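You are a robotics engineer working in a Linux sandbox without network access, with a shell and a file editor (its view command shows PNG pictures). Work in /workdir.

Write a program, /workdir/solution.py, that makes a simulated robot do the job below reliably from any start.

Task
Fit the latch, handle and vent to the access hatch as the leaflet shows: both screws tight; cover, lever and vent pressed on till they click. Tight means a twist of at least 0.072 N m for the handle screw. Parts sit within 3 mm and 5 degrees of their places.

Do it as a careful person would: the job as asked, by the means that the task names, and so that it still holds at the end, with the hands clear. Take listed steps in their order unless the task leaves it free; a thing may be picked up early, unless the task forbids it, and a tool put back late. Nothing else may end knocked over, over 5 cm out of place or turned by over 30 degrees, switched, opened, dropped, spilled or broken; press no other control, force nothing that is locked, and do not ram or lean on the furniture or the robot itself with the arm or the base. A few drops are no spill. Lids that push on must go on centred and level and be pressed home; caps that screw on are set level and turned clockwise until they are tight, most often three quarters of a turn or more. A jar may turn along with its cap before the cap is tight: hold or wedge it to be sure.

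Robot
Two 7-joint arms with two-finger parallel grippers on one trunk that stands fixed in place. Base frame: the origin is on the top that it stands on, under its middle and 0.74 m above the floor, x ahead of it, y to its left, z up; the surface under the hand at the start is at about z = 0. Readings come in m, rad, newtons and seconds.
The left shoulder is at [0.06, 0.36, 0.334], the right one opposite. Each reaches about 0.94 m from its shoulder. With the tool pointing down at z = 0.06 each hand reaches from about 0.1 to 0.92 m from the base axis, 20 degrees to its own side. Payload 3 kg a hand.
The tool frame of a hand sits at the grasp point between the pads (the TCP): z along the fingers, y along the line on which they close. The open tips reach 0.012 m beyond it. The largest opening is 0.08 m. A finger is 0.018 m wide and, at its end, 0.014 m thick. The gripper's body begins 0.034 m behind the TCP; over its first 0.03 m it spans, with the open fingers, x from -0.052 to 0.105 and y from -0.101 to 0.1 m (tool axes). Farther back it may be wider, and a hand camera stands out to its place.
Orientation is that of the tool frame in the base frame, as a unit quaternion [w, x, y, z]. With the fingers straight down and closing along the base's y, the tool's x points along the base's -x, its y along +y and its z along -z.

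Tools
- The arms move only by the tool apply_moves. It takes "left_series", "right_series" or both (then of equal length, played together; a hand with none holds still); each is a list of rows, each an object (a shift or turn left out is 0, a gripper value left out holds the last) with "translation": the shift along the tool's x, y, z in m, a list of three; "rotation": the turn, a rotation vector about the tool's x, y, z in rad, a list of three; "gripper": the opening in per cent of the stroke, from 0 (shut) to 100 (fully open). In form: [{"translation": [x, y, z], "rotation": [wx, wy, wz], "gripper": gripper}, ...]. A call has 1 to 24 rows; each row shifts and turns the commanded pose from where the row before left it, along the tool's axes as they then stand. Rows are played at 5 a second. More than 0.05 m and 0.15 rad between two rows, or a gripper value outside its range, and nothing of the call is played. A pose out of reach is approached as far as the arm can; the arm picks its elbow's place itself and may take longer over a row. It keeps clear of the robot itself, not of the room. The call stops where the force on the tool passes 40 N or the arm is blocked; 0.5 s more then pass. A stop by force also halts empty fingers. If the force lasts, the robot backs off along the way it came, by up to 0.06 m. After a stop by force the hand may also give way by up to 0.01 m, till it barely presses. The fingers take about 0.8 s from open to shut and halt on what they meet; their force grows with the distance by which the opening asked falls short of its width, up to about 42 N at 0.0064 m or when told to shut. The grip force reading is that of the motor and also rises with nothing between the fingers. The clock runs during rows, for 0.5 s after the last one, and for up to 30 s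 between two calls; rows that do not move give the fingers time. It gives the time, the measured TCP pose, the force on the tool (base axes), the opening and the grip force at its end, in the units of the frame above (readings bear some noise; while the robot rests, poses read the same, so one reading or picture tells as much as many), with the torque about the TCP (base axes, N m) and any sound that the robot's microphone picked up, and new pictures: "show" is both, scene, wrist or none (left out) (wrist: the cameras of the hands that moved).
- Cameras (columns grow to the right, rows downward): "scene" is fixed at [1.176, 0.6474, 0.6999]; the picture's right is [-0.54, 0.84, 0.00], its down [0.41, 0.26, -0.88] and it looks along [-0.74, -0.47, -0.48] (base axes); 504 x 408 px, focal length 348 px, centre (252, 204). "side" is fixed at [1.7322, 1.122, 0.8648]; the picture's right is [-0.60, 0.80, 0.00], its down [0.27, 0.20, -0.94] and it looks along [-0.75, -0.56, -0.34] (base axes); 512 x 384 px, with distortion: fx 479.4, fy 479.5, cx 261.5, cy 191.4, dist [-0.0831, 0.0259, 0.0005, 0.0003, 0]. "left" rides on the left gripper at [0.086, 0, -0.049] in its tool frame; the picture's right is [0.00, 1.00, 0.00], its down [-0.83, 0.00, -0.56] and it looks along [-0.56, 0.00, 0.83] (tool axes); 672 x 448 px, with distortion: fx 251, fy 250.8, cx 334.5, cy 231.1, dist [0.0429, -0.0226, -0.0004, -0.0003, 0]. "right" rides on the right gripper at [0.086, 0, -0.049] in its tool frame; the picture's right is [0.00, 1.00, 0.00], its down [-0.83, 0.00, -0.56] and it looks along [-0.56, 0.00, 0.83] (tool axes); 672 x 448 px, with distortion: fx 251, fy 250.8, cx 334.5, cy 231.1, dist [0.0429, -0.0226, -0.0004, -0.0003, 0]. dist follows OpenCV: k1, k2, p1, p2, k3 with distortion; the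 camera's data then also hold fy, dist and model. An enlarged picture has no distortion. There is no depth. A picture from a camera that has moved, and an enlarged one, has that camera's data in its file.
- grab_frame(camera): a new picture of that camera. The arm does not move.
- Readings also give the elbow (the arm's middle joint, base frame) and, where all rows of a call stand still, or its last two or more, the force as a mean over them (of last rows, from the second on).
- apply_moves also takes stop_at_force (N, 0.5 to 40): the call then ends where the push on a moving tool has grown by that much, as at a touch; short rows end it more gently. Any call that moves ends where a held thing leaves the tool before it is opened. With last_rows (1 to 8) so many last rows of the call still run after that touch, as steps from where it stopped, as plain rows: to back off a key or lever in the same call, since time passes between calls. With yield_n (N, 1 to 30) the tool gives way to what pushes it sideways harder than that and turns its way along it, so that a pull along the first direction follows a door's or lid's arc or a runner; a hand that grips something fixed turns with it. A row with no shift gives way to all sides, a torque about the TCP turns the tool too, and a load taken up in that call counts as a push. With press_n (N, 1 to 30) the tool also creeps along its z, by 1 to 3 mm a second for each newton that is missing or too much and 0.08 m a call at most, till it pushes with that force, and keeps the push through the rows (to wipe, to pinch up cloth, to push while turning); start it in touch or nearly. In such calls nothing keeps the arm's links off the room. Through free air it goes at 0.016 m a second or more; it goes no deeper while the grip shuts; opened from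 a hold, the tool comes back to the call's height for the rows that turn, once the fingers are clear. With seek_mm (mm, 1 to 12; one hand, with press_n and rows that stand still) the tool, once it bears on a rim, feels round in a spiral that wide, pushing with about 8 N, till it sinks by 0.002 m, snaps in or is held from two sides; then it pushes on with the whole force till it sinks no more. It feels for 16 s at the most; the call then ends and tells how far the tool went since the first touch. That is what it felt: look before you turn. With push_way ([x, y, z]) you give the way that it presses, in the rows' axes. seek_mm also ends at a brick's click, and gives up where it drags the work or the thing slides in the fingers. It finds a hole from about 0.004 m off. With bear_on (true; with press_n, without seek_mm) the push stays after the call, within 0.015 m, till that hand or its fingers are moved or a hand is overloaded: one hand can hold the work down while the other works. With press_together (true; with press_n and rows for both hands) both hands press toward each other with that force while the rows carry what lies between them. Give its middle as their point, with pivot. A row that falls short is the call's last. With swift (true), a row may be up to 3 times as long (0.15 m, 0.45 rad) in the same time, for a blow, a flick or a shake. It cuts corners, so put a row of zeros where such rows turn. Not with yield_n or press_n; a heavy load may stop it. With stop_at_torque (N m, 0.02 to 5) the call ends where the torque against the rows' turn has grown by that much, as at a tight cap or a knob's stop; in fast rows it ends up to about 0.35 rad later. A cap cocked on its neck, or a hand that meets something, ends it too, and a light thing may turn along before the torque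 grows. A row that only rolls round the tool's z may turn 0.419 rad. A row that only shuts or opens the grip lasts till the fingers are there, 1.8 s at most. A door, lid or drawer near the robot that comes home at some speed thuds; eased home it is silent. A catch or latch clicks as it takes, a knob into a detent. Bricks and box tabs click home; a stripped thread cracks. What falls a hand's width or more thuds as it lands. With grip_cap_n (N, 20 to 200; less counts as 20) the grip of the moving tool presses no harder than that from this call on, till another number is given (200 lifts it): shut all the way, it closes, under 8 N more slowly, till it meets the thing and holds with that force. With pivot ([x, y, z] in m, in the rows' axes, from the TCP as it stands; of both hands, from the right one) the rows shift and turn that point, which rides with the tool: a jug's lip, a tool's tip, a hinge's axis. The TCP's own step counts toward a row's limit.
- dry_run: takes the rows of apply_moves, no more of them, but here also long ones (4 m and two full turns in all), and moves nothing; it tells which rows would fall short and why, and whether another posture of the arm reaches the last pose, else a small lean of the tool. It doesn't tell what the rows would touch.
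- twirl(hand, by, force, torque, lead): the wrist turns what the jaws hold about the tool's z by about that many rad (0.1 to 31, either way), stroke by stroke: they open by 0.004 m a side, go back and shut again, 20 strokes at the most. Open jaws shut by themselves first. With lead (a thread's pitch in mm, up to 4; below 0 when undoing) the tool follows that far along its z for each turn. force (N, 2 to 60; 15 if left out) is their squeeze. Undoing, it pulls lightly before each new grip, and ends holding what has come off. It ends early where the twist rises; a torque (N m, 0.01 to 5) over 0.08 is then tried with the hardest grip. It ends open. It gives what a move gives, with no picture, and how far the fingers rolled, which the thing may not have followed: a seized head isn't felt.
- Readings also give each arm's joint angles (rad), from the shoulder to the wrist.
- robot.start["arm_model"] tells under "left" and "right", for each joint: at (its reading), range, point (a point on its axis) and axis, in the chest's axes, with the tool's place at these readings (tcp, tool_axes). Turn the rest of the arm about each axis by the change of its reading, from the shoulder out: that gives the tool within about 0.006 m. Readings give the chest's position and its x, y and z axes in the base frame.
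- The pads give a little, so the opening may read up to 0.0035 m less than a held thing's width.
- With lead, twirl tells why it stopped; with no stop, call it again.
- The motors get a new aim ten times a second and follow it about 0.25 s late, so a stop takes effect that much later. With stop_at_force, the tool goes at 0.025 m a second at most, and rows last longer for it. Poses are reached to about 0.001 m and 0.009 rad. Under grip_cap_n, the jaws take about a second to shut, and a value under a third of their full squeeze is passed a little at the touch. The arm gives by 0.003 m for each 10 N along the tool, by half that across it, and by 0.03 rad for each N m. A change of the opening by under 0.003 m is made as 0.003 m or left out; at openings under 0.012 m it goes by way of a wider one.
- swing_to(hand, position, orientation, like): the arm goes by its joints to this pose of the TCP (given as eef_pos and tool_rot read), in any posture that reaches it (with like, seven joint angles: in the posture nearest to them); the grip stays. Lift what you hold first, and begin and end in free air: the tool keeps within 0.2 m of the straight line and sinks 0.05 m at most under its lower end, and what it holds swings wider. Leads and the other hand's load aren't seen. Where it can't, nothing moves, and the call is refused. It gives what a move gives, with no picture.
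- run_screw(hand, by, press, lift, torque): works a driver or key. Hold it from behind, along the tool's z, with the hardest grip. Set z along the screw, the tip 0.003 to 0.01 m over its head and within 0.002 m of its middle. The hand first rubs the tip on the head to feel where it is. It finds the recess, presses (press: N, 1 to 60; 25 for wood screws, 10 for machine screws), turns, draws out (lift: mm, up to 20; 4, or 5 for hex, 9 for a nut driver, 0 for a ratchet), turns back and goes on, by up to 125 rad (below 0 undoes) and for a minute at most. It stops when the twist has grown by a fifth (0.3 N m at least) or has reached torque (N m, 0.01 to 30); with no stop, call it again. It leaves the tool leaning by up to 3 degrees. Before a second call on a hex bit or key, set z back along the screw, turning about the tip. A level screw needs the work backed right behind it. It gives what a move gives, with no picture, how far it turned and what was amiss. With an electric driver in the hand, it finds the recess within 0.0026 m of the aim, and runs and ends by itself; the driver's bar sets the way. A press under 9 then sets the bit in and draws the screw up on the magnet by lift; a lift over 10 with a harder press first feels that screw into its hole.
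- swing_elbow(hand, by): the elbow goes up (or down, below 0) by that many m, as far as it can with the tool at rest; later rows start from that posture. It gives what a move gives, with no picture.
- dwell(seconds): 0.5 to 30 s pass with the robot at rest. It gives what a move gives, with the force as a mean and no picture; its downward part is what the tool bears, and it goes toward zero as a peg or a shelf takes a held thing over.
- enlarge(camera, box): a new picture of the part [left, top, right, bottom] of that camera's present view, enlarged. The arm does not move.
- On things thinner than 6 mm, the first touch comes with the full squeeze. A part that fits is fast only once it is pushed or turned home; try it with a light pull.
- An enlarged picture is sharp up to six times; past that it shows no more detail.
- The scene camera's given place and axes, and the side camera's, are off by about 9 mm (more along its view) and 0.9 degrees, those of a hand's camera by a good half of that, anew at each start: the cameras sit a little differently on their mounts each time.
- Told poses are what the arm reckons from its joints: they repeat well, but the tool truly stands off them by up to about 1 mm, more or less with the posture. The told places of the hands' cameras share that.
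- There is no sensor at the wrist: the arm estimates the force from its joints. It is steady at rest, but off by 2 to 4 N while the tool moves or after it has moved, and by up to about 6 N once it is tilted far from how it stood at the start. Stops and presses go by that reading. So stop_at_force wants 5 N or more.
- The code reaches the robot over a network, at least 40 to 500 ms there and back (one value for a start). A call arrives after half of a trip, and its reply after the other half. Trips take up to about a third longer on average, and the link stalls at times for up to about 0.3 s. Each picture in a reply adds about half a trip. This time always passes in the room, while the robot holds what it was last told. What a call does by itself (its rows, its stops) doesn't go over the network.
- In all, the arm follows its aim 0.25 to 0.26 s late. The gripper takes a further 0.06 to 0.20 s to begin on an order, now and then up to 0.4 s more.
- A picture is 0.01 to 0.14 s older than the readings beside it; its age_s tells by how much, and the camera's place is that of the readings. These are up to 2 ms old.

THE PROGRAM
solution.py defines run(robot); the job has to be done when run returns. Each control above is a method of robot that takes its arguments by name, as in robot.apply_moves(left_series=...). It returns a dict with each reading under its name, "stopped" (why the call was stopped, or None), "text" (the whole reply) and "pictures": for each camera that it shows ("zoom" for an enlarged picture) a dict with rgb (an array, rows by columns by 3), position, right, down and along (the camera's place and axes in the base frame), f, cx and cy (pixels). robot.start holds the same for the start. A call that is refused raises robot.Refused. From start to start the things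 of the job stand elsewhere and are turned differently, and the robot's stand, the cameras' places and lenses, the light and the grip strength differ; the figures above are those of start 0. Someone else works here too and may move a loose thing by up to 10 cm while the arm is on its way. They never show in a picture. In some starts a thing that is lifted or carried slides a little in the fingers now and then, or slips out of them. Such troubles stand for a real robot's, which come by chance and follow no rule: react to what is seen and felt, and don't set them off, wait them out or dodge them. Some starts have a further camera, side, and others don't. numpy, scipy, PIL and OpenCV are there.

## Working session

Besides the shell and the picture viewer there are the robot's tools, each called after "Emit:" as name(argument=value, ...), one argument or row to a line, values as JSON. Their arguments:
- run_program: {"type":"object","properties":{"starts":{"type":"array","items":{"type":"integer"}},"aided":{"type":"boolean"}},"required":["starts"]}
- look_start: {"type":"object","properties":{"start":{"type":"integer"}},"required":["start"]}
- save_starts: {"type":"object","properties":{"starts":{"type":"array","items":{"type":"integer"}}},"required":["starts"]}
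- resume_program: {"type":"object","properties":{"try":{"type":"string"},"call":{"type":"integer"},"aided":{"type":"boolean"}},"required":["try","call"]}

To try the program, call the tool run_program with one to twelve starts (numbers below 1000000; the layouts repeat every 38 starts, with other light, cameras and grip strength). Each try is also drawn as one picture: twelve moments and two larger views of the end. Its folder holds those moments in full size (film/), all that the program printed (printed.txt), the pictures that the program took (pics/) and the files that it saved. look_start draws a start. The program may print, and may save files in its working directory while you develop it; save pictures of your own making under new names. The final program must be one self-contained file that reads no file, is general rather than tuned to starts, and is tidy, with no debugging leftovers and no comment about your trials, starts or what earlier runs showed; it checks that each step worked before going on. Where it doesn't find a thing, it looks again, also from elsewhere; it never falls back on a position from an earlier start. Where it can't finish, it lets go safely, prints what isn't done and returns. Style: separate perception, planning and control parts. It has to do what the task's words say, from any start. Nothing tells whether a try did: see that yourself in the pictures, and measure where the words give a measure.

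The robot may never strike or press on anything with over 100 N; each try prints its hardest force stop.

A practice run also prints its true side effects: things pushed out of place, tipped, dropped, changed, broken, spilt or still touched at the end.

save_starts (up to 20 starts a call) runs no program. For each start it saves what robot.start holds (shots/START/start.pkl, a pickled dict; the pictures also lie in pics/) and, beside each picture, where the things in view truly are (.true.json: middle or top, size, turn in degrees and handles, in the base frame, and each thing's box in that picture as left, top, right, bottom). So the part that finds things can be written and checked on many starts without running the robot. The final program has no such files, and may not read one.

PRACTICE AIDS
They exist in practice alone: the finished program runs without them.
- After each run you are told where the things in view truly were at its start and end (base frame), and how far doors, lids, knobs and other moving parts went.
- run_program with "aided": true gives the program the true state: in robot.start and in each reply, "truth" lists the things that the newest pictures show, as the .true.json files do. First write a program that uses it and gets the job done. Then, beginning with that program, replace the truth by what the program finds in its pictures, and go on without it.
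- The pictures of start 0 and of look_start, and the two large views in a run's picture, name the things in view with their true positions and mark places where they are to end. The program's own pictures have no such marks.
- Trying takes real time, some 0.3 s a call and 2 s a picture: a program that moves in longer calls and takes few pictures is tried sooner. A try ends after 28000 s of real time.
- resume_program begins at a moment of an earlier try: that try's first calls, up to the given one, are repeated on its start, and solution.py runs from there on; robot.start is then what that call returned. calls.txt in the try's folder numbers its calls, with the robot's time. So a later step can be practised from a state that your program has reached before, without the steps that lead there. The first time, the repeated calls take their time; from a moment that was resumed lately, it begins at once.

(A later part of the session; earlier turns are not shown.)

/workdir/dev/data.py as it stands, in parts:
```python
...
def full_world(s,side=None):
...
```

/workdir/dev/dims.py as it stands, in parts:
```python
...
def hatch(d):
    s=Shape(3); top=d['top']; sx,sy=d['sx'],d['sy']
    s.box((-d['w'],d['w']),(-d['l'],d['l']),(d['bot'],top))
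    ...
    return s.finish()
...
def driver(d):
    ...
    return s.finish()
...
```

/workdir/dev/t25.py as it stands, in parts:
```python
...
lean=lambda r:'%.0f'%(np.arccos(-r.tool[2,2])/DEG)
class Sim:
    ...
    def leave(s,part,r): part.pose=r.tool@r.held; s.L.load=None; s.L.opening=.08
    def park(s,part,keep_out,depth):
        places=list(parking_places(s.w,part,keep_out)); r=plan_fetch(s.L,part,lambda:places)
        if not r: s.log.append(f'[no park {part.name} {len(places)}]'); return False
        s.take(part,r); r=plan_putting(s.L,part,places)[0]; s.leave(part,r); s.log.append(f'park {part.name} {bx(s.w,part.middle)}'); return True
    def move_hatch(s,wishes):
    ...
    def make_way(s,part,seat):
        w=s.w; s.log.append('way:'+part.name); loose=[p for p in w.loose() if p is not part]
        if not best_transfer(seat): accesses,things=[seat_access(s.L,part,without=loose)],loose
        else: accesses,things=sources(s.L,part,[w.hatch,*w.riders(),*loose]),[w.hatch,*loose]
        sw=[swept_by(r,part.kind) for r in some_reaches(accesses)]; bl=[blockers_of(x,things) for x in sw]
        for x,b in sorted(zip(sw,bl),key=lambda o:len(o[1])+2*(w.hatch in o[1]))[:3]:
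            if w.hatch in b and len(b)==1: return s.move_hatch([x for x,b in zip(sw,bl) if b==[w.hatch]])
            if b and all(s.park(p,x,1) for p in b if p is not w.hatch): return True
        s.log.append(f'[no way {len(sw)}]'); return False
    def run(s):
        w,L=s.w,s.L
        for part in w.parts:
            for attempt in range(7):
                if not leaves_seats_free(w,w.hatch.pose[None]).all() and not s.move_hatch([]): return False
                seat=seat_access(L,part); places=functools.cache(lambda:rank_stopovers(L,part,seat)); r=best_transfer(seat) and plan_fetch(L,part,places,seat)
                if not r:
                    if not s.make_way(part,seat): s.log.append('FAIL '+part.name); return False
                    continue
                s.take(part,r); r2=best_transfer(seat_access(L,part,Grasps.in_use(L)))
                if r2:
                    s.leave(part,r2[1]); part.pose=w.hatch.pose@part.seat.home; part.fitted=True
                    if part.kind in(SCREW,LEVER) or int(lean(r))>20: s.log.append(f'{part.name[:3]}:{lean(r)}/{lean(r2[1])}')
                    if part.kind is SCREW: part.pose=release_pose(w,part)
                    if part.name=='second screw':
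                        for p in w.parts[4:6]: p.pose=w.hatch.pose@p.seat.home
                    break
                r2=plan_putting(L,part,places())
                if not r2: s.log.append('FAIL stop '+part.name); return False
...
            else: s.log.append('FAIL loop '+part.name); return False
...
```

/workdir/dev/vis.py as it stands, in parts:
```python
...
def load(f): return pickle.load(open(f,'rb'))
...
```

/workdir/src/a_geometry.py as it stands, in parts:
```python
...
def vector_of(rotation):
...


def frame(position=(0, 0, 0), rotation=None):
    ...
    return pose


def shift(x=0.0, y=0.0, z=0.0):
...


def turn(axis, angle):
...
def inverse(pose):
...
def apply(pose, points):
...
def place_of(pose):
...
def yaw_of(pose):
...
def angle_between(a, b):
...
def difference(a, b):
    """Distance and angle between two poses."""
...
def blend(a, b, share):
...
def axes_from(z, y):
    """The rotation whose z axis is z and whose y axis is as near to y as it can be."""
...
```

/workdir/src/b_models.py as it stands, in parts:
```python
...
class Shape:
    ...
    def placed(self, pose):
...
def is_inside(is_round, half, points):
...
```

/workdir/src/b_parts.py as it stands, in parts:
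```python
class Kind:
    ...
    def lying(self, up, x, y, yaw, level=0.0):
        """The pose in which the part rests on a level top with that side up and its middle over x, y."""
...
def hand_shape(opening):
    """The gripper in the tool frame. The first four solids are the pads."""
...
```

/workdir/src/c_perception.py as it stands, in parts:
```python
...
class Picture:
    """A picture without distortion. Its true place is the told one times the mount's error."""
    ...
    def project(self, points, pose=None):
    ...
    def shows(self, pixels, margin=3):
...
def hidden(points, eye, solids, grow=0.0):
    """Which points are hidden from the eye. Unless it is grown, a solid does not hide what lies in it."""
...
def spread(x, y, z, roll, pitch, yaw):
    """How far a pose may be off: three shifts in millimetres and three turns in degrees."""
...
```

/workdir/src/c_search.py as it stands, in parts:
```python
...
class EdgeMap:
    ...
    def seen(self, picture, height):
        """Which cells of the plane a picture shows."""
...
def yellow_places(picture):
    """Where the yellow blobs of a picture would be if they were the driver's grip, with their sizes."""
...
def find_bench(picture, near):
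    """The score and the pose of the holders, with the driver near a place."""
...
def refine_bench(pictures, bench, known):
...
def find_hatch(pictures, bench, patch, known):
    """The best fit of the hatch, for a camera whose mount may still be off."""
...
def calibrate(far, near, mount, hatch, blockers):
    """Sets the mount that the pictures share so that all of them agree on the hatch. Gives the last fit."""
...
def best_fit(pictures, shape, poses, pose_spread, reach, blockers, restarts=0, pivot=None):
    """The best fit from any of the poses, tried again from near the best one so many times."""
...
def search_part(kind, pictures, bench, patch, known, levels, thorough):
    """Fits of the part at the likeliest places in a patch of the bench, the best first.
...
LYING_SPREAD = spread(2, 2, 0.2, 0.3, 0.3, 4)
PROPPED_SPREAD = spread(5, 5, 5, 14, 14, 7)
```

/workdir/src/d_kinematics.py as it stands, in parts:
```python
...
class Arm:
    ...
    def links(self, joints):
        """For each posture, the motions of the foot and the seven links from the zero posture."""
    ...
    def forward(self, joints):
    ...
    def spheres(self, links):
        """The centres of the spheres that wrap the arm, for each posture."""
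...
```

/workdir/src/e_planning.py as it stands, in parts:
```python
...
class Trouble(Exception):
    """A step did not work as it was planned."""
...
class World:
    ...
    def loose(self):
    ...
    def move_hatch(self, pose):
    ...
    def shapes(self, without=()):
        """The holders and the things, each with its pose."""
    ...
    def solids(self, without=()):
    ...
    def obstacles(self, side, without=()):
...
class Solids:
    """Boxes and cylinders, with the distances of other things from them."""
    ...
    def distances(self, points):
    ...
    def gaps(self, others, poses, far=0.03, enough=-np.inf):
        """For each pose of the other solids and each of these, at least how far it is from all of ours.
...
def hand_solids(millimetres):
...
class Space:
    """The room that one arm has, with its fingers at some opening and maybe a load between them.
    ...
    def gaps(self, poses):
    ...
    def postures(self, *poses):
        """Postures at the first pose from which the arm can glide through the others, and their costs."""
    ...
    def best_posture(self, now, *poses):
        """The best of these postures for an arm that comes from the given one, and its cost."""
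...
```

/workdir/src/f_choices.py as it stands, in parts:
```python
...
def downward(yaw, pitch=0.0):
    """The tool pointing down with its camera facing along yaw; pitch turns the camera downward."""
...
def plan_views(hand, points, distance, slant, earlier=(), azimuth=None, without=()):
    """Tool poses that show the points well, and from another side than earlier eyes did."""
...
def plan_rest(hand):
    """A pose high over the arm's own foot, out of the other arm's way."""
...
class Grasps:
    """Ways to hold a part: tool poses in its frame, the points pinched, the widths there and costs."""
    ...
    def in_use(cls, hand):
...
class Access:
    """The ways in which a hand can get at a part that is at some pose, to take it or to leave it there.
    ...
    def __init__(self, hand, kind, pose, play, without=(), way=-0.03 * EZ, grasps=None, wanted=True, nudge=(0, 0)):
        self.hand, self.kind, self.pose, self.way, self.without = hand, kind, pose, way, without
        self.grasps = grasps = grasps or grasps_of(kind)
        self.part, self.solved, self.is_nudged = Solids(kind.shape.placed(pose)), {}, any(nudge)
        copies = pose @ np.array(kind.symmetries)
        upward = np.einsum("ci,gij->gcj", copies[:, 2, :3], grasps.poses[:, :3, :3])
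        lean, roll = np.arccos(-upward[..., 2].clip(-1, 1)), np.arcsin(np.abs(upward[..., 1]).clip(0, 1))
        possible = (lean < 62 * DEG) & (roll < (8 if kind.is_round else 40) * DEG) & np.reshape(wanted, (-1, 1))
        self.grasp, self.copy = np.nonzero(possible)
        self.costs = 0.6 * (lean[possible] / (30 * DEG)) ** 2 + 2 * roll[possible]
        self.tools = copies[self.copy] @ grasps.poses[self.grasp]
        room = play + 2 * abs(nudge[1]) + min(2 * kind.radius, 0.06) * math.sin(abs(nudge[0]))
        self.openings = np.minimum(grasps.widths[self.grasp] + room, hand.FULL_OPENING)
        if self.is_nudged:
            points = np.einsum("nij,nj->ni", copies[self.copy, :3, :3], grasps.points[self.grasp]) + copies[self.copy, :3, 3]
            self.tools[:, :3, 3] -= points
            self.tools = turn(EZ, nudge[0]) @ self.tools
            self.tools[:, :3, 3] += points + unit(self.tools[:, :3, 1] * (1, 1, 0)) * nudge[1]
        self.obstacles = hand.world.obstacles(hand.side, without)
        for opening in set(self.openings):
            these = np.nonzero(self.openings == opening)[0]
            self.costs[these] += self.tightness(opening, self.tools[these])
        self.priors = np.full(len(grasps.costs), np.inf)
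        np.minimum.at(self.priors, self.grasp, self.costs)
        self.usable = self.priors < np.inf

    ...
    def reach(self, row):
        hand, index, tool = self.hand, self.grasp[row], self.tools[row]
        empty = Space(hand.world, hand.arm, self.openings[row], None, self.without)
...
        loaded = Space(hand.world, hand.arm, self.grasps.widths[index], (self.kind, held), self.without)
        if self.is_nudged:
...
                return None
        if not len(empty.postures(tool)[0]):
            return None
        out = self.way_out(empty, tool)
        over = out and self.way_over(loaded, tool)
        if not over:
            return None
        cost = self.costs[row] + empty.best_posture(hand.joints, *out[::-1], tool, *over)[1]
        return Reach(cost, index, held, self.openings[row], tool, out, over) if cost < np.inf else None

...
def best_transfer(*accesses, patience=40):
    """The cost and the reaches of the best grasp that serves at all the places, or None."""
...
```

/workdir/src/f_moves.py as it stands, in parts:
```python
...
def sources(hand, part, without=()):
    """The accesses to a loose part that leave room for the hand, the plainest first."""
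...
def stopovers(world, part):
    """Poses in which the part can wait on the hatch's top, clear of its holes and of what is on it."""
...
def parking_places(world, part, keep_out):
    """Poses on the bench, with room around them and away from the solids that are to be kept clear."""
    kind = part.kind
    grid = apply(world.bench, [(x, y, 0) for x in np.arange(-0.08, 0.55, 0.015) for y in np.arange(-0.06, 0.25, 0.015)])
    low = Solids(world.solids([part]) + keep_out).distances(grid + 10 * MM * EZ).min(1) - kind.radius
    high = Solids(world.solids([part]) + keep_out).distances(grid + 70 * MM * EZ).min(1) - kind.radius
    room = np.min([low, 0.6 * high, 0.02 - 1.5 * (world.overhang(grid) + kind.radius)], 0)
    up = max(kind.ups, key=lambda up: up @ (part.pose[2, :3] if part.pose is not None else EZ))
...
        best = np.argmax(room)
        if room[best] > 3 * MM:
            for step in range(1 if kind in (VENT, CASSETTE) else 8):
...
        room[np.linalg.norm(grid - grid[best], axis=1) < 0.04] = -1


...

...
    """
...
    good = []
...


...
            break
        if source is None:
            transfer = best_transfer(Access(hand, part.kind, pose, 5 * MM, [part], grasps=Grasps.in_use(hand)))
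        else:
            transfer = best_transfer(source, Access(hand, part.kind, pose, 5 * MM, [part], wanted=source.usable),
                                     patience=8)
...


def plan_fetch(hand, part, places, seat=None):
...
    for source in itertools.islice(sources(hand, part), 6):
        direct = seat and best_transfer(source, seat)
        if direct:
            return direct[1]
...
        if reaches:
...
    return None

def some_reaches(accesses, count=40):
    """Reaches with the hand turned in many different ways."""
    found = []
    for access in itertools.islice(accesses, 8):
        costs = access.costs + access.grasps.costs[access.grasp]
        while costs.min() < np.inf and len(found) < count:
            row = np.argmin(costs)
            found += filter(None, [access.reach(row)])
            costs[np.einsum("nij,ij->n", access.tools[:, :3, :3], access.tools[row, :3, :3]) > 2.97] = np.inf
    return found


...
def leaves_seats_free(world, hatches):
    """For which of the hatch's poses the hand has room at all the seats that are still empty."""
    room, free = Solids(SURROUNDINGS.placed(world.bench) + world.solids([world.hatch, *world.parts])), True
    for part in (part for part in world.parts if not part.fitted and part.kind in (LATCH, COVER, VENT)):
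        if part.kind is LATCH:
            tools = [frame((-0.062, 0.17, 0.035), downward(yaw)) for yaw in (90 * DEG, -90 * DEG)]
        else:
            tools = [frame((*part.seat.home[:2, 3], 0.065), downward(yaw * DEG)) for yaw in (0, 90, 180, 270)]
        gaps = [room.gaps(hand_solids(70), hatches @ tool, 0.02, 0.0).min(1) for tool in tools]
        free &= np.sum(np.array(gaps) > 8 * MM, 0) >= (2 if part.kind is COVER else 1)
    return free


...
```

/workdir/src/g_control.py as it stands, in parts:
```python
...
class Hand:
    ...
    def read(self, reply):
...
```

```bash
cd /workdir; python3 - <<'E'
p='src/f_choices.py'; s=open(p).read()
s=s.replace('''        if not len(empty.postures(tool)[0]) or self.is_nudged and loaded.gaps([tool])[0] < -1.5 * MM:
            return None
''','''        if self.is_nudged:
            before, after = (self.obstacles.gaps(loaded.carried, [pose]).min() for pose in (self.pose @ inverse(held), tool))
            if after < min(before, 0) - 1.5 * MM:
                return None
        if not len(empty.postures(tool)[0]):
            return None
''')
s=s.replace('''        held = inverse(self.grasps.poses[index]) @ inverse(self.kind.symmetries[self.copy[row]])
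''','''        held = inverse(self.kind.symmetries[self.copy[row]] @ self.grasps.poses[index])
''')
open(p,'w').write(s)
p='src/f_moves.py'; s=open(p).read()
a=s.index('def plan_stopover('); b=s.index('def some_reaches(')
s=s[:a]+'''def rank_stopovers(hand, part, seat):
    """The stopovers with the cost of getting on from there.

    Those from which the part can go straight to its seat come first, then those that lie most like them.
    """
    onward = [Access(hand, part.kind, pose, 8 * MM, [part], wanted=seat.usable) for pose in stopovers(hand.world, part)]
    good = []
    for access in sorted(onward, key=lambda access: np.min(seat.grasps.costs + access.priors + seat.priors))[:16]:
        transfer = best_transfer(access, seat, patience=8)
        good += [(transfer[0], access.pose)] if transfer else []
    ups = [pose[2, :3] for _, pose in good] or [EZ]
    rest = [(20 + 10 * min(angle_between(access.pose[2, :3], up) for up in ups), access.pose) for access in onward]
    return sorted(good + rest, key=lambda place: round(place[0], 1))


def plan_putting(hand, part, places, source=None):
    """The reaches at the source (if the part is not held yet) and at the best of the places (cost, pose)."""
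    best, found = (np.inf,), 0
    for cost, pose in places:
        if cost + 1 > best[0] or found >= 4:
            break
        if source is None:
            transfer = best_transfer(Access(hand, part.kind, pose, 5 * MM, [part], grasps=Grasps.in_use(hand)))
        else:
            transfer = best_transfer(source, Access(hand, part.kind, pose, 5 * MM, [part], wanted=source.usable),
                                     patience=8)
        if transfer:
            best, found = min(best, (cost + transfer[0], *transfer[1:]), key=lambda option: option[0]), found + 1
    return best[1:]


def plan_fetch(hand, part, places, seat=None):
    """The reach by which to take a part so that it can go to its seat, or else to one of places()."""
    for source in itertools.islice(sources(hand, part), 6):
        direct = seat and best_transfer(source, seat)
        if direct:
            return direct[1]
        reaches = best_transfer(source) and plan_putting(hand, part, places(), source)
        if reaches:
            return reaches[0]
    return None


'''+s[b:]
s=s.replace("yield kind.lying(up, *grid[best, :2], yaw_of(world.bench) + 135 * DEG * step, 0.5 * MM)","yield rank, kind.lying(up, *grid[best, :2], yaw_of(world.bench) + 135 * DEG * step, 0.5 * MM)").replace("    for _ in range(5):\n        best = np.argmax(room)","    for rank in range(5):\n        best = np.argmax(room)")
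open(p,'w').write(s)
p='dev/t25.py'; s=open(p).read()
s=s.replace("r=plan_fetch(s.L,part,places)","r=plan_fetch(s.L,part,lambda:places)").replace("plan_stopover(s.L,part,None,places)[1]","plan_putting(s.L,part,places)[0]")
s=s.replace("places=list(stopovers(w,part));","places=functools.cache(lambda:rank_stopovers(L,part,seat));").replace("plan_stopover(L,part,None,places,seat)","plan_putting(L,part,places())")
s=s.replace("s.leave(part,r2[1]); s.log.append(f'({part.name[:3]}:{lean(r)}/{lean(r2[1])})')","s.leave(part,r2[0]); s.log.append(f'({part.name[:3]}:{lean(r)}/{lean(r2[0])})')")
s=s.replace("w=s.w; loose=[p for","w=s.w; s.log.append('way:'+part.name); loose=[p for").replace("range(5)","range(7)")
open(p,'w').write(s)
E
grep -n "held = inverse" src/f_choices.py; cd dev; export OMP_NUM_THREADS=1; (python3 t25.py  0 1 > o1 2>&1 & python3 t25.py 3 11 21 > o2 2>&1; wait); cat o1 o2
```

```text
156:        held = inverse(self.kind.symmetries[self.copy[row]] @ self.grasps.poses[index])
0 HATCH [15. -0.] 0 ros:30/30 (fir:2/8) fir:45/45 way:second screw HATCH [45. -0.] 0 (sec:23/8) sec:45/45 (lev:15/15) (lev:30/60) (lev:52/38) lev:30/60 72s
/workdir/dev/t25.py:4: RuntimeWarning: invalid value encountered in arccos
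  lean=lambda r:'%.0f'%(np.arccos(-r.tool[2,2])/DEG)
Traceback (most recent call last):
  File "/workdir/dev/t25.py", line 50, in <module>
    t0=time.time(); S=Sim(n); S.run(); print(n,*S.log,'%.0fs'%(time.time()-t0),flush=True)
                              ~~~~~^^
  File "/workdir/dev/t25.py", line 40, in run
    if part.kind in(SCREW,LEVER) or int(lean(r))>20: s.log.append(f'{part.name[:3]}:{lean(r)}/{lean(r2[1])}')
                                    ~~~^^^^^^^^^
ValueError: invalid literal for int() with base 10: 'nan'
3 park latch [520, 15] HATCH [ 30. 120.] 15 spi:22/23 (cas:38/38) way:first screw HATCH [ 30. -30.] 0 (fir:2/8) fir:45/45 (sec:9/15) sec:45/45 (lev:37/52) lev:30/60 76s
11 (fir:15/4) fir:45/45 (sec:23/8) sec:45/45 (lev:37/52) lev:30/60 37s
21 spi:22/23 fir:43/52 sec:43/53 (lev:30/60) (lev:37/53) lev:30/60 29s
```

```bash
cd /workdir/dev; sed -i 's/np.arccos(-r.tool\[2,2\])/np.arccos(min(1,-r.tool[2,2]))/' t25.py; cat > t24.py <<'E'
from data import *
for s in range(38):
    w,L,T=full_world(s); H=w.hatch.pose[None]
    room=Solids(SURROUNDINGS.placed(w.bench)+w.solids([w.hatch,*w.parts])); out=[]
    if leaves_seats_free(w,H).all(): continue
    for part in (T['latch'],T['cover'],T['vent']):
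        tools=[frame((-0.062,0.17,0.035),downward(yaw)) for yaw in (90*DEG,-90*DEG)] if part.kind is LATCH else [frame((*part.seat.home[:2,3],0.065),downward(yaw*DEG)) for yaw in (0,90,180,270)]
        out.append([round(room.gaps(hand_solids(70),H@t,.02).min()*1000) for t in tools])
    print(s,out)
E
python3 t24.py
```

```text
0 [[-1, -1], [20, 20, 20, 20], [20, 20, 20, 20]]
2 [[-60, -60], [-16, 20, -16, 4], [20, 20, 20, 20]]
3 [[-63, -63], [-16, 20, -16, 4], [15, 20, 15, 20]]
4 [[7, 7], [20, 20, 20, 20], [20, 20, 20, 20]]
5 [[1, 1], [20, 20, 20, 20], [17, 20, 17, 20]]
15 [[-57, -57], [-8, 20, -8, 13], [18, 20, 18, 20]]
19 [[7, 7], [20, 20, 20, 20], [14, 20, 14, 20]]
20 [[20, 20], [20, 20, 20, 20], [-25, -64, -24, -64]]
23 [[-63, -63], [-16, 20, -16, 4], [15, 20, 15, 20]]
35 [[7, 7], [20, 20, 20, 20], [12, 20, 12, 20]]
```

```bash
cd /workdir; sed -i 's/gaps = \[room.gaps(hand_solids(70), hatches @ tool, 0.02, 0.0)/gaps = [room.gaps(hand_solids(30 if part.kind is LATCH else 70), hatches @ tool, 0.02, 0.0)/' src/f_moves.py; cd dev; export OMP_NUM_THREADS=1; (python3 t25.py $(seq 0 18) > o1 2>&1 & python3 t25.py $(seq 19 37) > o2 2>&1; wait) > /dev/null 2>&1 &
sleep 1; cd /workdir; python3 - <<'E'
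import pickle,glob
f=open(sorted(glob.glob('runs/*start12/log.pkl'))[0],'rb'); seen=set()
for g in sorted(glob.glob('runs/0[01]*/log.pkl')):
    f=open(g,'rb')
    try:
        while 1:
            n,name,k,r=pickle.load(f)
            key=(name,tuple(sorted(r)),str(r.get('stopped'))[:12])
            if key not in seen:
                seen.add(key); print(name,[a for a in r if not a.startswith(('left_','right_'))],r.get('stopped'))
    except EOFError: pass
E
ls runs | head -40 | tr '\n' ' '; cat runs/002*/printed.txt | head -5 | cut -c1-300
```

```text
apply_moves ['stopped', 'text', 't', "left joints allow a turn about the tool's z of", 'chest position', 'chest axes', 'truth'] None
swing_to ['stopped', 'text', 't', 'chest position', 'chest axes', 'truth'] None
enlarge ['stopped', 'text', '3.26 times; it has an f, cx and cy of its own', 'truth'] None
apply_moves ['stopped', 'text', 't', "left joints allow a turn about the tool's z of", 'chest position', 'chest axes', 'truth'] None
enlarge ['stopped', 'text', '2.29 times; it has an f, cx and cy of its own', 'truth'] None
enlarge ['stopped', 'text', '1.90 times; it has an f, cx and cy of its own', 'truth'] None
enlarge ['stopped', 'text', '2.41 times; it has an f, cx and cy of its own', 'truth'] None
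enlarge ['stopped', 'text', '2.54 times; it has an f, cx and cy of its own', 'truth'] None
enlarge ['stopped', 'text', '2.59 times; it has an f, cx and cy of its own', 'truth'] None
enlarge ['stopped', 'text', '2.96 times; it has an f, cx and cy of its own', 'truth'] None
enlarge ['stopped', 'text', '2.44 times; it has an f, cx and cy of its own', 'truth'] None
enlarge ['stopped', 'text', '2.27 times; it has an f, cx and cy of its own', 'truth'] None
enlarge ['stopped', 'text', '2.26 times; it has an f, cx and cy of its own', 'truth'] None
enlarge ['stopped', 'text', '2.31 times; it has an f, cx and cy of its own', 'truth'] None
enlarge ['stopped', 'text', '3.80 times; it has an f, cx and cy of its own', 'truth'] None
enlarge ['stopped', 'text', '3.27 times; it has an f, cx and cy of its own', 'truth'] None
enlarge ['stopped', 'text', '2.28 times; it has an f, cx and cy of its own', 'truth'] None
apply_moves ['stopped', 'text', 't', "left joints allow a turn about the tool's z of", 'chest position', 'chest axes', 'stopped in row 8 (left hand)', 'truth'] stopped in row 8 (left hand): the force on the tool changed by as much as was asked; the commanded pose now lies on the row's line, as far along as the tool got
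enlarge ['stopped', 'text', '3.46 times; it has an f, cx and cy of its own', 'truth'] None
enlarge ['stopped', 'text', '5.74 times; it has an f, cx and cy of its own', 'truth'] None
enlarge ['stopped', 'text', '4.64 times; it has an f, cx and cy of its own', 'truth'] None
enlarge ['stopped', 'text', '1.89 times; it has an f, cx and cy of its own', 'truth'] None
enlarge ['stopped', 'text', '2.55 times; it has an f, cx and cy of its own', 'truth'] None
enlarge ['stopped', 'text', '2.95 times; it has an f, cx and cy of its own', 'truth'] None
enlarge ['stopped', 'text', '2.46 times; it has an f, cx and cy of its own', 'truth'] None
enlarge ['stopped', 'text', '3.49 times; it has an f, cx and cy of its own', 'truth'] None
enlarge ['stopped', 'text', '1.80 times; it has an f, cx and cy of its own', 'truth'] None
enlarge ['stopped', 'text', '4.65 times; it has an f, cx and cy of its own', 'truth'] None
enlarge ['stopped', 'text', '5.72 times; it has an f, cx and cy of its own', 'truth'] None
enlarge ['stopped', 'text', '3.28 times; it has an f, cx and cy of its own', 'truth'] None
enlarge ['stopped', 'text', '3.02 times; it has an f, cx and cy of its own', 'truth'] None
enlarge ['stopped', 'text', '2.77 times; it has an f, cx and cy of its own', 'truth'] None
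enlarge ['stopped', 'text', '2.99 times; it has an f, cx and cy of its own', 'truth'] None
enlarge ['stopped', 'text', '3.63 times; it has an f, cx and cy of its own', 'truth'] None
enlarge ['stopped', 'text', '6.02 times; it has an f, cx and cy of its own', 'truth'] None
enlarge ['stopped', 'text', '2.20 times; it has an f, cx and cy of its own', 'truth'] None
enlarge ['stopped', 'text', '1.30 times; it has an f, cx and cy of its own', 'truth'] None
apply_moves ['stopped', 'text', 't', "left joints allow a turn about the tool's z of", 'chest position', 'chest axes', 'stopped in row 3 (left hand)', 'truth'] stopped in row 3 (left hand): the force on the tool changed by as much as was asked; the commanded pose now lies on the row's line, as far along as the tool got
dwell ['stopped', 'text', 't', 'chest position', 'chest axes', 'truth'] None
swing_to ['stopped', 'text', 't', 'chest position', 'chest axes', 'head pan, tilt', 'truth'] None
enlarge ['stopped', 'text', '1.65 times; it has an f, cx and cy of its own', 'truth'] None
enlarge ['stopped', 'text', '1.79 times; it has an f, cx and cy of its own', 'truth'] None
enlarge ['stopped', 'text', '2.75 times; it has an f, cx and cy of its own', 'truth'] None
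enlarge ['stopped', 'text', '2.84 times; it has an f, cx and cy of its own', 'truth'] None
enlarge ['stopped', 'text', '3.16 times; it has an f, cx and cy of its own', 'truth'] None
enlarge ['stopped', 'text', '1.91 times; it has an f, cx and cy of its own', 'truth'] None
enlarge ['stopped', 'text', '2.76 times; it has an f, cx and cy of its own', 'truth'] None
enlarge ['stopped', 'text', '3.14 times; it has an f, cx and cy of its own', 'truth'] None
enlarge ['stopped', 'text', '2.71 times; it has an f, cx and cy of its own', 'truth'] None
enlarge ['stopped', 'text', '2.69 times; it has an f, cx and cy of its own', 'truth'] None
enlarge ['stopped', 'text', '2.14 times; it has an f, cx and cy of its own', 'truth'] None
enlarge ['stopped', 'text', '3.18 times; it has an f, cx and cy of its own', 'truth'] None
enlarge ['stopped', 'text', '3.47 times; it has an f, cx and cy of its own', 'truth'] None
003_start3 004_start11 005_start12 006_start15 007_start17 008_start12 009_start12 010_start12 011_start12 012_start12 013_start12 014_start12 015_start12 016_start12 017_start12 018_start20 019_start20 020_start38 020_start44 021_start39 021_start40 021_start41 021_start42 021_start43 021_start45 021_start46 021_start47 021_start48 021_start49 021_start50 021_start51 022_start52 022_start53 022_start54 022_start55 022_start56 022_start57 022_start58 022_start59 022_start60 cat: 'runs/002*/printed.txt': No such file or directory
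```

```bash
cd /workdir; cat dev/o1 dev/o2 | cut -c1-220
```

```text
19 (fir:6/0) fir:45/45 (sec:2/7) sec:45/45 (lev:37/53) (lev:0/0) (lev:0/0) (lev:0/0) (lev:0/0) (lev:0/0) (lev:0/0) FAIL loop lever 53s
20 [no hatch move] 1s
```

```bash
cd /workdir; cat > src/g_control.py <<'E'


# ======================================================================================
# Control: one arm with its gripper and camera
# ======================================================================================

class Hand:
    FULL_OPENING = 0.08
    CAMERA_AXES = axes_from((-0.5623, 0, 0.8269), (-0.8269, 0, -0.5623))

    def __init__(self, robot, side, world):
        self.robot, self.side, self.world = robot, side, world
        self.arm = Arm(robot.start, side)
        self.load = None
        self.clicks = 0
        self.read(robot.start)
        self.aim = self.pose
        first = robot.start["pictures"][side]
        self.lens = Picture(first)
        self.told_mount = frame(apply(inverse(self.pose), first["position"]), self.CAMERA_AXES)
        self.mount = np.eye(4)

    def read(self, reply):
        w, x, y, z = reply[f"{self.side}_tool_rot"]
        self.pose = frame(reply[f"{self.side}_eef_pos"], Rotation.from_quat([x, y, z, w]).as_matrix())
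        self.joints = np.array(reply[f"{self.side}_joint angles"])
        self.opening = reply[f"{self.side}_finger_gap"]
        self.force = np.array(reply[f"{self.side}_wrist_force"])
        self.clicks += "click" in reply.get("text", "")
        centres = self.arm.spheres(self.arm.links(self.joints[None]))[0]
        self.world.arms[self.side] = ([(True, frame(c), np.full(3, r + 0.02)) for c, r in zip(centres, self.arm.radii)]
                                      + [(False, self.pose @ shift(0.025, 0, -0.08), np.array([0.11, 0.13, 0.12]))])
        return reply

    def space(self, opening=None, without=()):
        return Space(self.world, self.arm, self.opening if opening is None else opening, self.load, without)

    def go(self, pose, *onward, posture=None, without=()):
        """Swings through free air to the pose, in a posture from which it can glide through the onward ones."""
        if posture is None:
            posture = self.space(without=without).best_posture(self.joints, pose, *onward)[0]
        route = None if posture is None else self.space().route(self.joints, posture)
        if route is None:
            raise Trouble("there is no free way for the arm")
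        for joints in route[:-1]:
            self.swing(self.arm.forward(joints), joints)
        self.swing(pose, route[-1])

    def go_to_any(self, options):
        """Goes to the start of the first of the options (cost, poses, posture) that it can get to."""
        trouble = Trouble("the arm can't reach the place")
        for _, poses, posture in options:
            try:
                self.go(poses[0], posture=posture)
                return poses
            except Trouble as error:
                trouble = error
                if isinstance(error, Dropped):
                    break
        raise trouble

    def swing(self, pose, joints, halvings=2):
        x, y, z, w = Rotation.from_matrix(pose[:3, :3]).as_quat()
        try:
            reply = self.read(self.robot.swing_to(hand=self.side, position=pose[:3, 3].tolist(),
                                                  orientation=[w, x, y, z], like=joints.tolist()))
        except self.robot.Refused as refusal:
            if not halvings:
                raise Trouble(f"a swing was refused ({refusal})") from None
            half_way = (self.joints + joints) / 2
            self.swing(self.arm.forward(half_way), half_way, halvings - 1)
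            return self.swing(pose, joints, halvings - 1)
        self.settle(pose, reply)
        if reply["stopped"] or difference(self.pose, pose)[0] > 5 * MM:
            raise Trouble(f"a swing did not arrive ({reply['stopped']})")

    def settle(self, wanted, reply):
        """Keeps track of the pose that the motors aim at, and of whether the load is still there."""
        distance, angle = difference(self.pose, wanted)
        self.aim = self.pose if reply["stopped"] or distance > 8 * MM or angle > 0.1 else wanted
        if self.load is not None and (self.opening < 1 * MM or "left the" in (reply["stopped"] or "")):
            raise Dropped(f"the {self.load[0].name} slipped out of the fingers")

    def play(self, rows, **options):
        return self.read(self.robot.apply_moves(**{f"{self.side}_series": rows}, **options))

    def glide(self, *poses, step=15 * MM, **options):
        """Moves along straight lines through the poses, by at most a step per row. Tells how far short it ended."""
        path = [self.aim]
        for pose in poses:
            distance, angle = difference(path[-1], pose)
            count = max(1, math.ceil(max(distance / step, angle / min(8 * step, 0.14))))
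            path += [blend(path[-1], pose, (i + 1) / count) for i in range(count)]
        for first in range(0, len(path) - 1, 24):
            part = path[first:first + 25]
            steps = [inverse(a) @ b for a, b in zip(part, part[1:])]
            reply = self.play([{"translation": s[:3, 3].tolist(), "rotation": vector_of(s[:3, :3]).tolist()}
                               for s in steps], **options)
            self.settle(part[-1], reply)
            if self.aim is not part[-1]:
                break
        return difference(self.pose, poses[-1])[0]

    def feel_along(self, *poses, force=8, step=4 * MM):
        """Glides till it meets something. A stop that does not come again at the same place was no touch."""
        poses, before = list(poses), np.inf
        while True:
            short = self.glide(poses[0], step=step, stop_at_force=force)
            if short < 1.5 * MM and len(poses) > 1:
                poses, before = poses[1:], np.inf
            elif short < 1.5 * MM or before - short < 2 * MM:
                return difference(self.pose, poses[-1])[0]
            else:
                before = short
                self.glide(blend(self.pose, poses[0], -3 * MM / short))

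    def get_clear(self):
        """Lifts the hand into free air."""
        lifted = self.space().lifted(self.aim)
        if lifted is not None and difference(lifted, self.aim)[0] > 1 * MM:
            self.glide(lifted, step=8 * MM)

    def set_opening(self, opening):
        if abs(opening - self.opening) > 1.5 * MM:
            self.play([{"gripper": float(np.clip(100 * opening / self.FULL_OPENING, 0, 100))}])

    def grip(self, force):
        self.play([{"gripper": 0}], grip_cap_n=force)

    def zoom(self, points, margin=0.0):
        """An enlarged picture of the part of the view that holds the points."""
        pixels, depth = self.lens.project(np.array(points), self.pose @ self.told_mount @ self.mount)
        low, high = np.clip([pixels.min(0), pixels.max(0)], 0, self.lens.size)
        half = (high - low) / 2 + margin * self.lens.focal / depth.min()
        half = self.lens.size / 2 * np.clip((2 * half / self.lens.size).max(), 1 / 6, 1)
        middle = np.clip((low + high) / 2, half, self.lens.size - half)
        reply = self.robot.enlarge(camera=self.side, box=[*(middle - half).tolist(), *(middle + half).tolist()])
        picture = Picture(reply["pictures"]["zoom"], self.mount)
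        self.pose = picture.told @ inverse(self.told_mount)
        picture.in_the_way = hand_shape(self.opening).placed(self.pose)[:9]
        return picture

    def wide_picture(self):
        return Picture(self.robot.grab_frame(camera=self.side)["pictures"][self.side])
E
cat > src/h_sight.py <<'E'


# ======================================================================================
# Control: looking
# ======================================================================================

def look_for_bench(hands):
    """Raises both hands, looks across the bench from there, and gives its rough pose."""
    for hand in hands:
        hand.glide(frame((*hand.pose[:2, 3], 0.46), hand.pose[:3, :3]), step=45 * MM)
    found = [(0.0, None)]
    for aside in (0, 25 * DEG, -25 * DEG, 55 * DEG, -55 * DEG):
        for hand in hands:
            place = place_of(plan_rest(hand))
            yaw = math.atan2(-place[1], 0.5 - place[0]) - aside * np.sign(place[1])
            hand.go(frame(place, downward(yaw, 5 * DEG)))
            picture = hand.wide_picture()
            found += [find_bench(picture, near) for _, near in sorted(yellow_places(picture), key=lambda b: -b[0])[:3]]
        score, bench = max(found, key=lambda item: item[0])
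        if aside and score > 0.14:
            return bench
    raise Trouble("the bench with the driver was not found")


def level_points(pose, xs, ys, z):
    return apply(pose, [(x, y, z) for x in xs for y in ys])


class Sight:
    """Moves the camera of a hand about and keeps the world up to date with what it shows."""

    PATCH = np.array([[-0.2, -0.11], [0.59, 0.31]])
    TILES = ((-0.06, 0.18), (0.19, 0.18), (0.44, 0.18), (0.44, -0.01), (0.19, -0.01), (-0.06, -0.01))
    SURE = 0.55

    def __init__(self, hand):
        self.hand, self.world = hand, hand.world

    def views(self, points, distance, slant, count=1, earlier=(), without=(), margin=12 * MM, azimuth=None):
        """Pictures of the points from so many sides."""
        pictures = []
        for _ in range(count):
            eyes = [place_of(picture.pose) for picture in (*earlier, *pictures)]
            self.hand.go_to_any(plan_views(self.hand, points, distance, slant, eyes, azimuth, without))
            pictures.append(self.hand.zoom(points, margin))
        return pictures

    def match(self, thing, pictures, poses, pose_spread, reach, restarts=0, pivot=None):
        hand, blockers = self.hand, self.world.solids([thing])
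        if hand.load is not None and thing.pose is not None:
            blockers += hand.load[0].shape.placed(hand.pose @ hand.load[1])
        return best_fit(pictures, thing.kind.shape, poses, pose_spread, reach, blockers, restarts, pivot)

    # The whole bench

    def tile_view(self, x, y, earlier):
        """A picture of one tile of the bench. A later one makes a point of what the earlier ones missed."""
        points = level_points(self.world.bench, x + np.linspace(-0.125, 0.125, 9), y + np.linspace(-0.095, 0.095, 7), 4 * MM)
        fixed = self.world.solids(self.world.parts)
        points = points[Solids(fixed + SURROUNDINGS.placed(self.world.bench)).distances(points).min(-1) > 0]
        if len(points) < 4:
            return []
        missed = [points[hidden(points, place_of(picture.pose), fixed)] for picture in earlier]
        try:
            return self.views(np.vstack([points] + 3 * missed), 0.33, (20 if earlier else 12) * DEG, 1, earlier)
        except Trouble:
            return []

    def scan(self, earlier=None):
        """One more picture of each tile, added to its earlier ones."""
        return [before + self.tile_view(*tile, before) for tile, before in zip(self.TILES, earlier or [[]] * 6)]

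    def survey(self):
        """Finds the hatch, the error of the camera's mount, the exact place of the holders, and the parts."""
        world, spindle = self.world, next(part for part in self.world.parts if part.kind is SPINDLE)
        tiles = self.scan()
        world.hatch.pose = find_hatch(sum(tiles, []), world.bench, self.PATCH, world.shapes()).pose
        tiles = self.scan(tiles)
        far = sum(tiles, [])
        fit = calibrate(far, self.views(self.recess_points(), 0.16, 35 * DEG, 3), self.hand.mount, world.hatch.pose, [])
        if fit.score < 0.6:
            raise Trouble("the hatch was not found")
        world.hatch.pose = fit.pose
        world.bench = refine_bench(far, world.bench, [(HATCH.shape, fit.pose)]).pose
        world.driver.pose, spindle.pose = world.bench @ DRIVER_IN_HOLDER, world.bench @ SPINDLE_IN_HOLDER
        world.doubt = 0.0
        self.list_parts(far)

    def list_parts(self, pictures):
        """Finds the parts whose places are not known, the plainest first."""
        order = (VENT, COVER, PLATE, LATCH, CASSETTE, LEVER, SPINDLE, SCREW)
        for part in sorted((part for part in self.world.parts if part.pose is None), key=lambda p: order.index(p.kind)):
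            fits = self.candidates(part, pictures, self.PATCH, False)
            part.pose = fits[0].pose if fits and fits[0].merit > 0.4 else None

    def review(self):
        """Looks over the whole bench again, for things that are no longer where they were."""
        self.locate_hatch()
        pictures = sum(self.scan(self.scan()), [])
        for part in self.world.loose():
            fit = self.match(part, pictures, [part.pose], LYING_SPREAD, 3 * MM)
            if fit.score < 0.35 and part.kind is not SPINDLE:
                part.pose = None
        self.list_parts(pictures)

    # The hatch

    def recess_points(self):
        return level_points(self.world.hatch.pose @ SPINDLE_AXIS, (-0.035, 0.035), (-0.035, 0.057), HATCH_TOP)

    def locate_hatch(self):
        """Checks the hatch's pose from above, and searches for it where it has gone."""
        world, hatch = self.world, self.world.hatch
        pictures = self.views(level_points(hatch.pose, (-0.125, 0.125), (-0.095, 0.095), HATCH_TOP), 0.3, 20 * DEG, margin=0.04)
        fit = self.match(hatch, pictures, [hatch.pose], spread(6, 6, 0, 0, 0, 3), 8 * MM)
        for _ in range(2):
            if fit.score > 0.65:
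                break
            pictures += sum(self.scan(), [])
            fit = find_hatch(pictures, world.bench, self.PATCH, world.shapes([hatch, *world.parts]))
            fit = best_fit(pictures, HATCH.shape, [fit.pose], spread(6, 6, 0, 0, 0, 3), 8 * MM, world.solids([hatch, *world.parts]))
        if fit.score < 0.55:
            raise Trouble("the hatch was not found")
        world.move_hatch(fit.pose)

    def refit_hatch(self, pictures, near):
        """Corrects the hatch's pose by what close pictures show of it around a place."""
        hatch = self.world.hatch
        fit = self.match(hatch, pictures, [hatch.pose], spread(2, 2, 0, 0, 0, 0.3), 3 * MM, pivot=frame(near))
        if fit.score < 0.45:
            raise Trouble("the hatch is not where it was")
        self.world.move_hatch(fit.pose)

    # Loose parts

    def candidates(self, part, pictures, patch, thorough):
        world = self.world
        solids = Solids(world.solids([part]))

        def is_free(height):
            return lambda places: solids.distances(places + (height + 4 * MM) * EZ).min(-1) > 3 * MM

        def on_hatch(places):
            inside = is_inside(False, np.array([0.125, 0.095, 1]), apply(inverse(world.hatch.pose), places))
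            return inside & is_free(HATCH_TOP)(places)

        levels = [(0.0, (lambda places: True) if part.kind is LEVER else is_free(0.0))]
        if part.was_held:
            levels.append((HATCH_TOP, on_hatch))
        return search_part(part.kind, pictures, world.bench, patch, world.shapes([part]), levels, thorough)

    def confirm(self, part, pose):
        """Looks closely at a place where the part may be, and tells whether it is there."""
        kind, part.pose = part.kind, pose
        pictures = self.views(apply(pose, kind.corners), 0.14 + kind.radius, 28 * DEG, 2, without=[part])
        rests = [] if kind in (LEVER, SPINDLE) else resting_like(self.world, kind, pose)
        fits = [self.match(part, pictures, rests, LYING_SPREAD, 4 * MM, 2)] if rests else []
        if not fits or fits[0].merit < 0.7:
            fits.append(self.match(part, pictures, [pose], STANDING_SPREAD if kind is SPINDLE else 0.6 * PROPPED_SPREAD,
                                   4 * MM, 6))
            fits[-1].merit -= 0.08 * bool(rests)
        fit = max(fits, key=lambda fit: fit.merit)
        part.pose = fit.pose if fit.merit > self.SURE else None
        return part.pose is not None

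    def locate(self, part, near=None):
        """Finds a part: where it was, else around there, else anywhere on the bench."""
        world = self.world
        if part.pose is not None:
            near = part.middle
            if self.confirm(part, part.pose):
                return
        for wide in (False, True, True)[near is None:]:
            if wide:
                self.locate_hatch()
                pictures, patch = sum(self.scan(self.scan()), []), self.PATCH
            else:
                x, y, _ = apply(inverse(world.bench), near)
                patch = np.clip([(x - 0.13, y - 0.13), (x + 0.13, y + 0.13)], *self.PATCH)
                pictures = self.views(level_points(world.bench, *np.linspace(*patch, 6).T, 0.02), 0.3, 18 * DEG, 3)
            tried = []
            for thorough in (False, True):
                for fit in self.candidates(part, pictures, patch, thorough)[:3]:
                    if fit.merit > 0.4 and all(max(difference(fit.pose, pose) / np.array([5 * MM, 0.2])) > 1 for pose in tried):
                        tried.append(fit.pose)
                        if self.confirm(part, fit.pose):
                            return
        raise Lost(f"the {part.name} was not found")

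    def glance(self, thing, pose_spread):
        """Corrects a thing's pose by one picture from where the hand is, if that shows enough of it."""
        picture = self.hand.zoom(apply(thing.pose, thing.kind.corners), 8 * MM)
        fit = self.match(thing, [picture], [thing.pose], pose_spread, 3 * MM)
        if fit.share > 0.3:
            if fit.score < 0.4:
                raise Trouble(f"the {thing.name} is not where it was")
            thing.pose = fit.pose

    # What the hand holds

    def measure_load(self, thing, guesses=(), picture=None):
        """Measures how a thing sits between the fingers."""
        hand, (kind, held) = self.hand, self.hand.load
        picture = picture or hand.zoom(apply(hand.pose @ held, kind.corners), 10 * MM)
        poses = [hand.pose @ guess for guess in (held, *guesses)]
        fit = self.match(thing, [picture], poses, HELD_SPREAD[kind], 2.5 * MM, pivot=hand.pose)
        if fit.score < 0.7:
            slid = self.match(thing, [picture], poses, SLID_SPREAD, 6 * MM, 10, pivot=hand.pose)
            fit = slid if slid.score > fit.score + 0.1 else fit
        if fit.score < 0.4:
            raise Trouble(f"the {thing.name} does not sit in the fingers as it should")
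        hand.load = kind, inverse(hand.pose) @ fit.pose
E
cat >> src/c_search.py <<'E'
STANDING_SPREAD = spread(2, 2, 0.5, 4, 4, 8)
SLID_SPREAD = spread(5, 0.5, 5, 3, 12, 3)
HELD_SPREAD = collections.defaultdict(lambda: spread(1, 0.3, 0.7, 0.5, 1, 1), {
    SCREW: spread(1, 0.3, 1, 2, 4, 2), LEVER: spread(1, 0.4, 1, 2, 2, 2), SPINDLE: spread(1, 0.3, 0.7, 1, 2, 2)})


def resting_like(world, kind, pose):
    """The poses near the given one in which a part rests flat on the bench or on the hatch."""
    middle, up = apply(pose, kind.middle), pose[2, :3]
    spin = turn(EZ, math.atan2(up[1], up[0]) if kind.is_round and abs(up[2]) < 0.7 else 0)
    pose = pose @ spin
    up = max(kind.ups[:1] if kind is SCREW else kind.ups, key=lambda up: up @ pose[2, :3])
    plain = kind.lying(up, *middle[:2], 0, HATCH_TOP if apply(pose, kind.corners)[:, 2].min() > 0.04 else 0)
    yaw = yaw_of(pose @ inverse(plain))
    turns = (0, 15, -15, 180) if kind is SCREW else (0,)
    return [frame(middle) @ turn(EZ, yaw + angle * DEG) @ frame(-middle) @ plain for angle in turns]
E
cat dev/o1 dev/o2 | cut -c1-260
```

```text
0 ros:30/30 (fir:2/8) fir:45/45 way:second screw HATCH [60. -0.] 0 (sec:23/8) sec:45/45 (lev:15/15) (lev:30/60) (lev:52/38) lev:30/60 72s
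1 (lat:8/8) fir:43/52 (sec:15/4) sec:45/45 (lev:1/0) (lev:45/45) (lev:0/0) (lev:0/0) (lev:0/0) (lev:0/0) (lev:0/0) FAIL loop lever 42s
19 (fir:6/0) fir:45/45 (sec:2/7) sec:45/45 (lev:37/53) (lev:0/0) (lev:0/0) (lev:0/0) (lev:0/0) (lev:0/0) (lev:0/0) FAIL loop lever 53s
20 [no hatch move] 1s
21 spi:22/23 fir:43/52 sec:43/53 (lev:30/60) (lev:37/53) lev:30/60 28s
```

```bash
ps aux | grep t25 | head; cd /workdir/dev; cat o1 o2 | wc -l
```

```text
agent     5251  0.0  0.0   4320  2676 ?        S    01:56   0:00 grep t25
5
```

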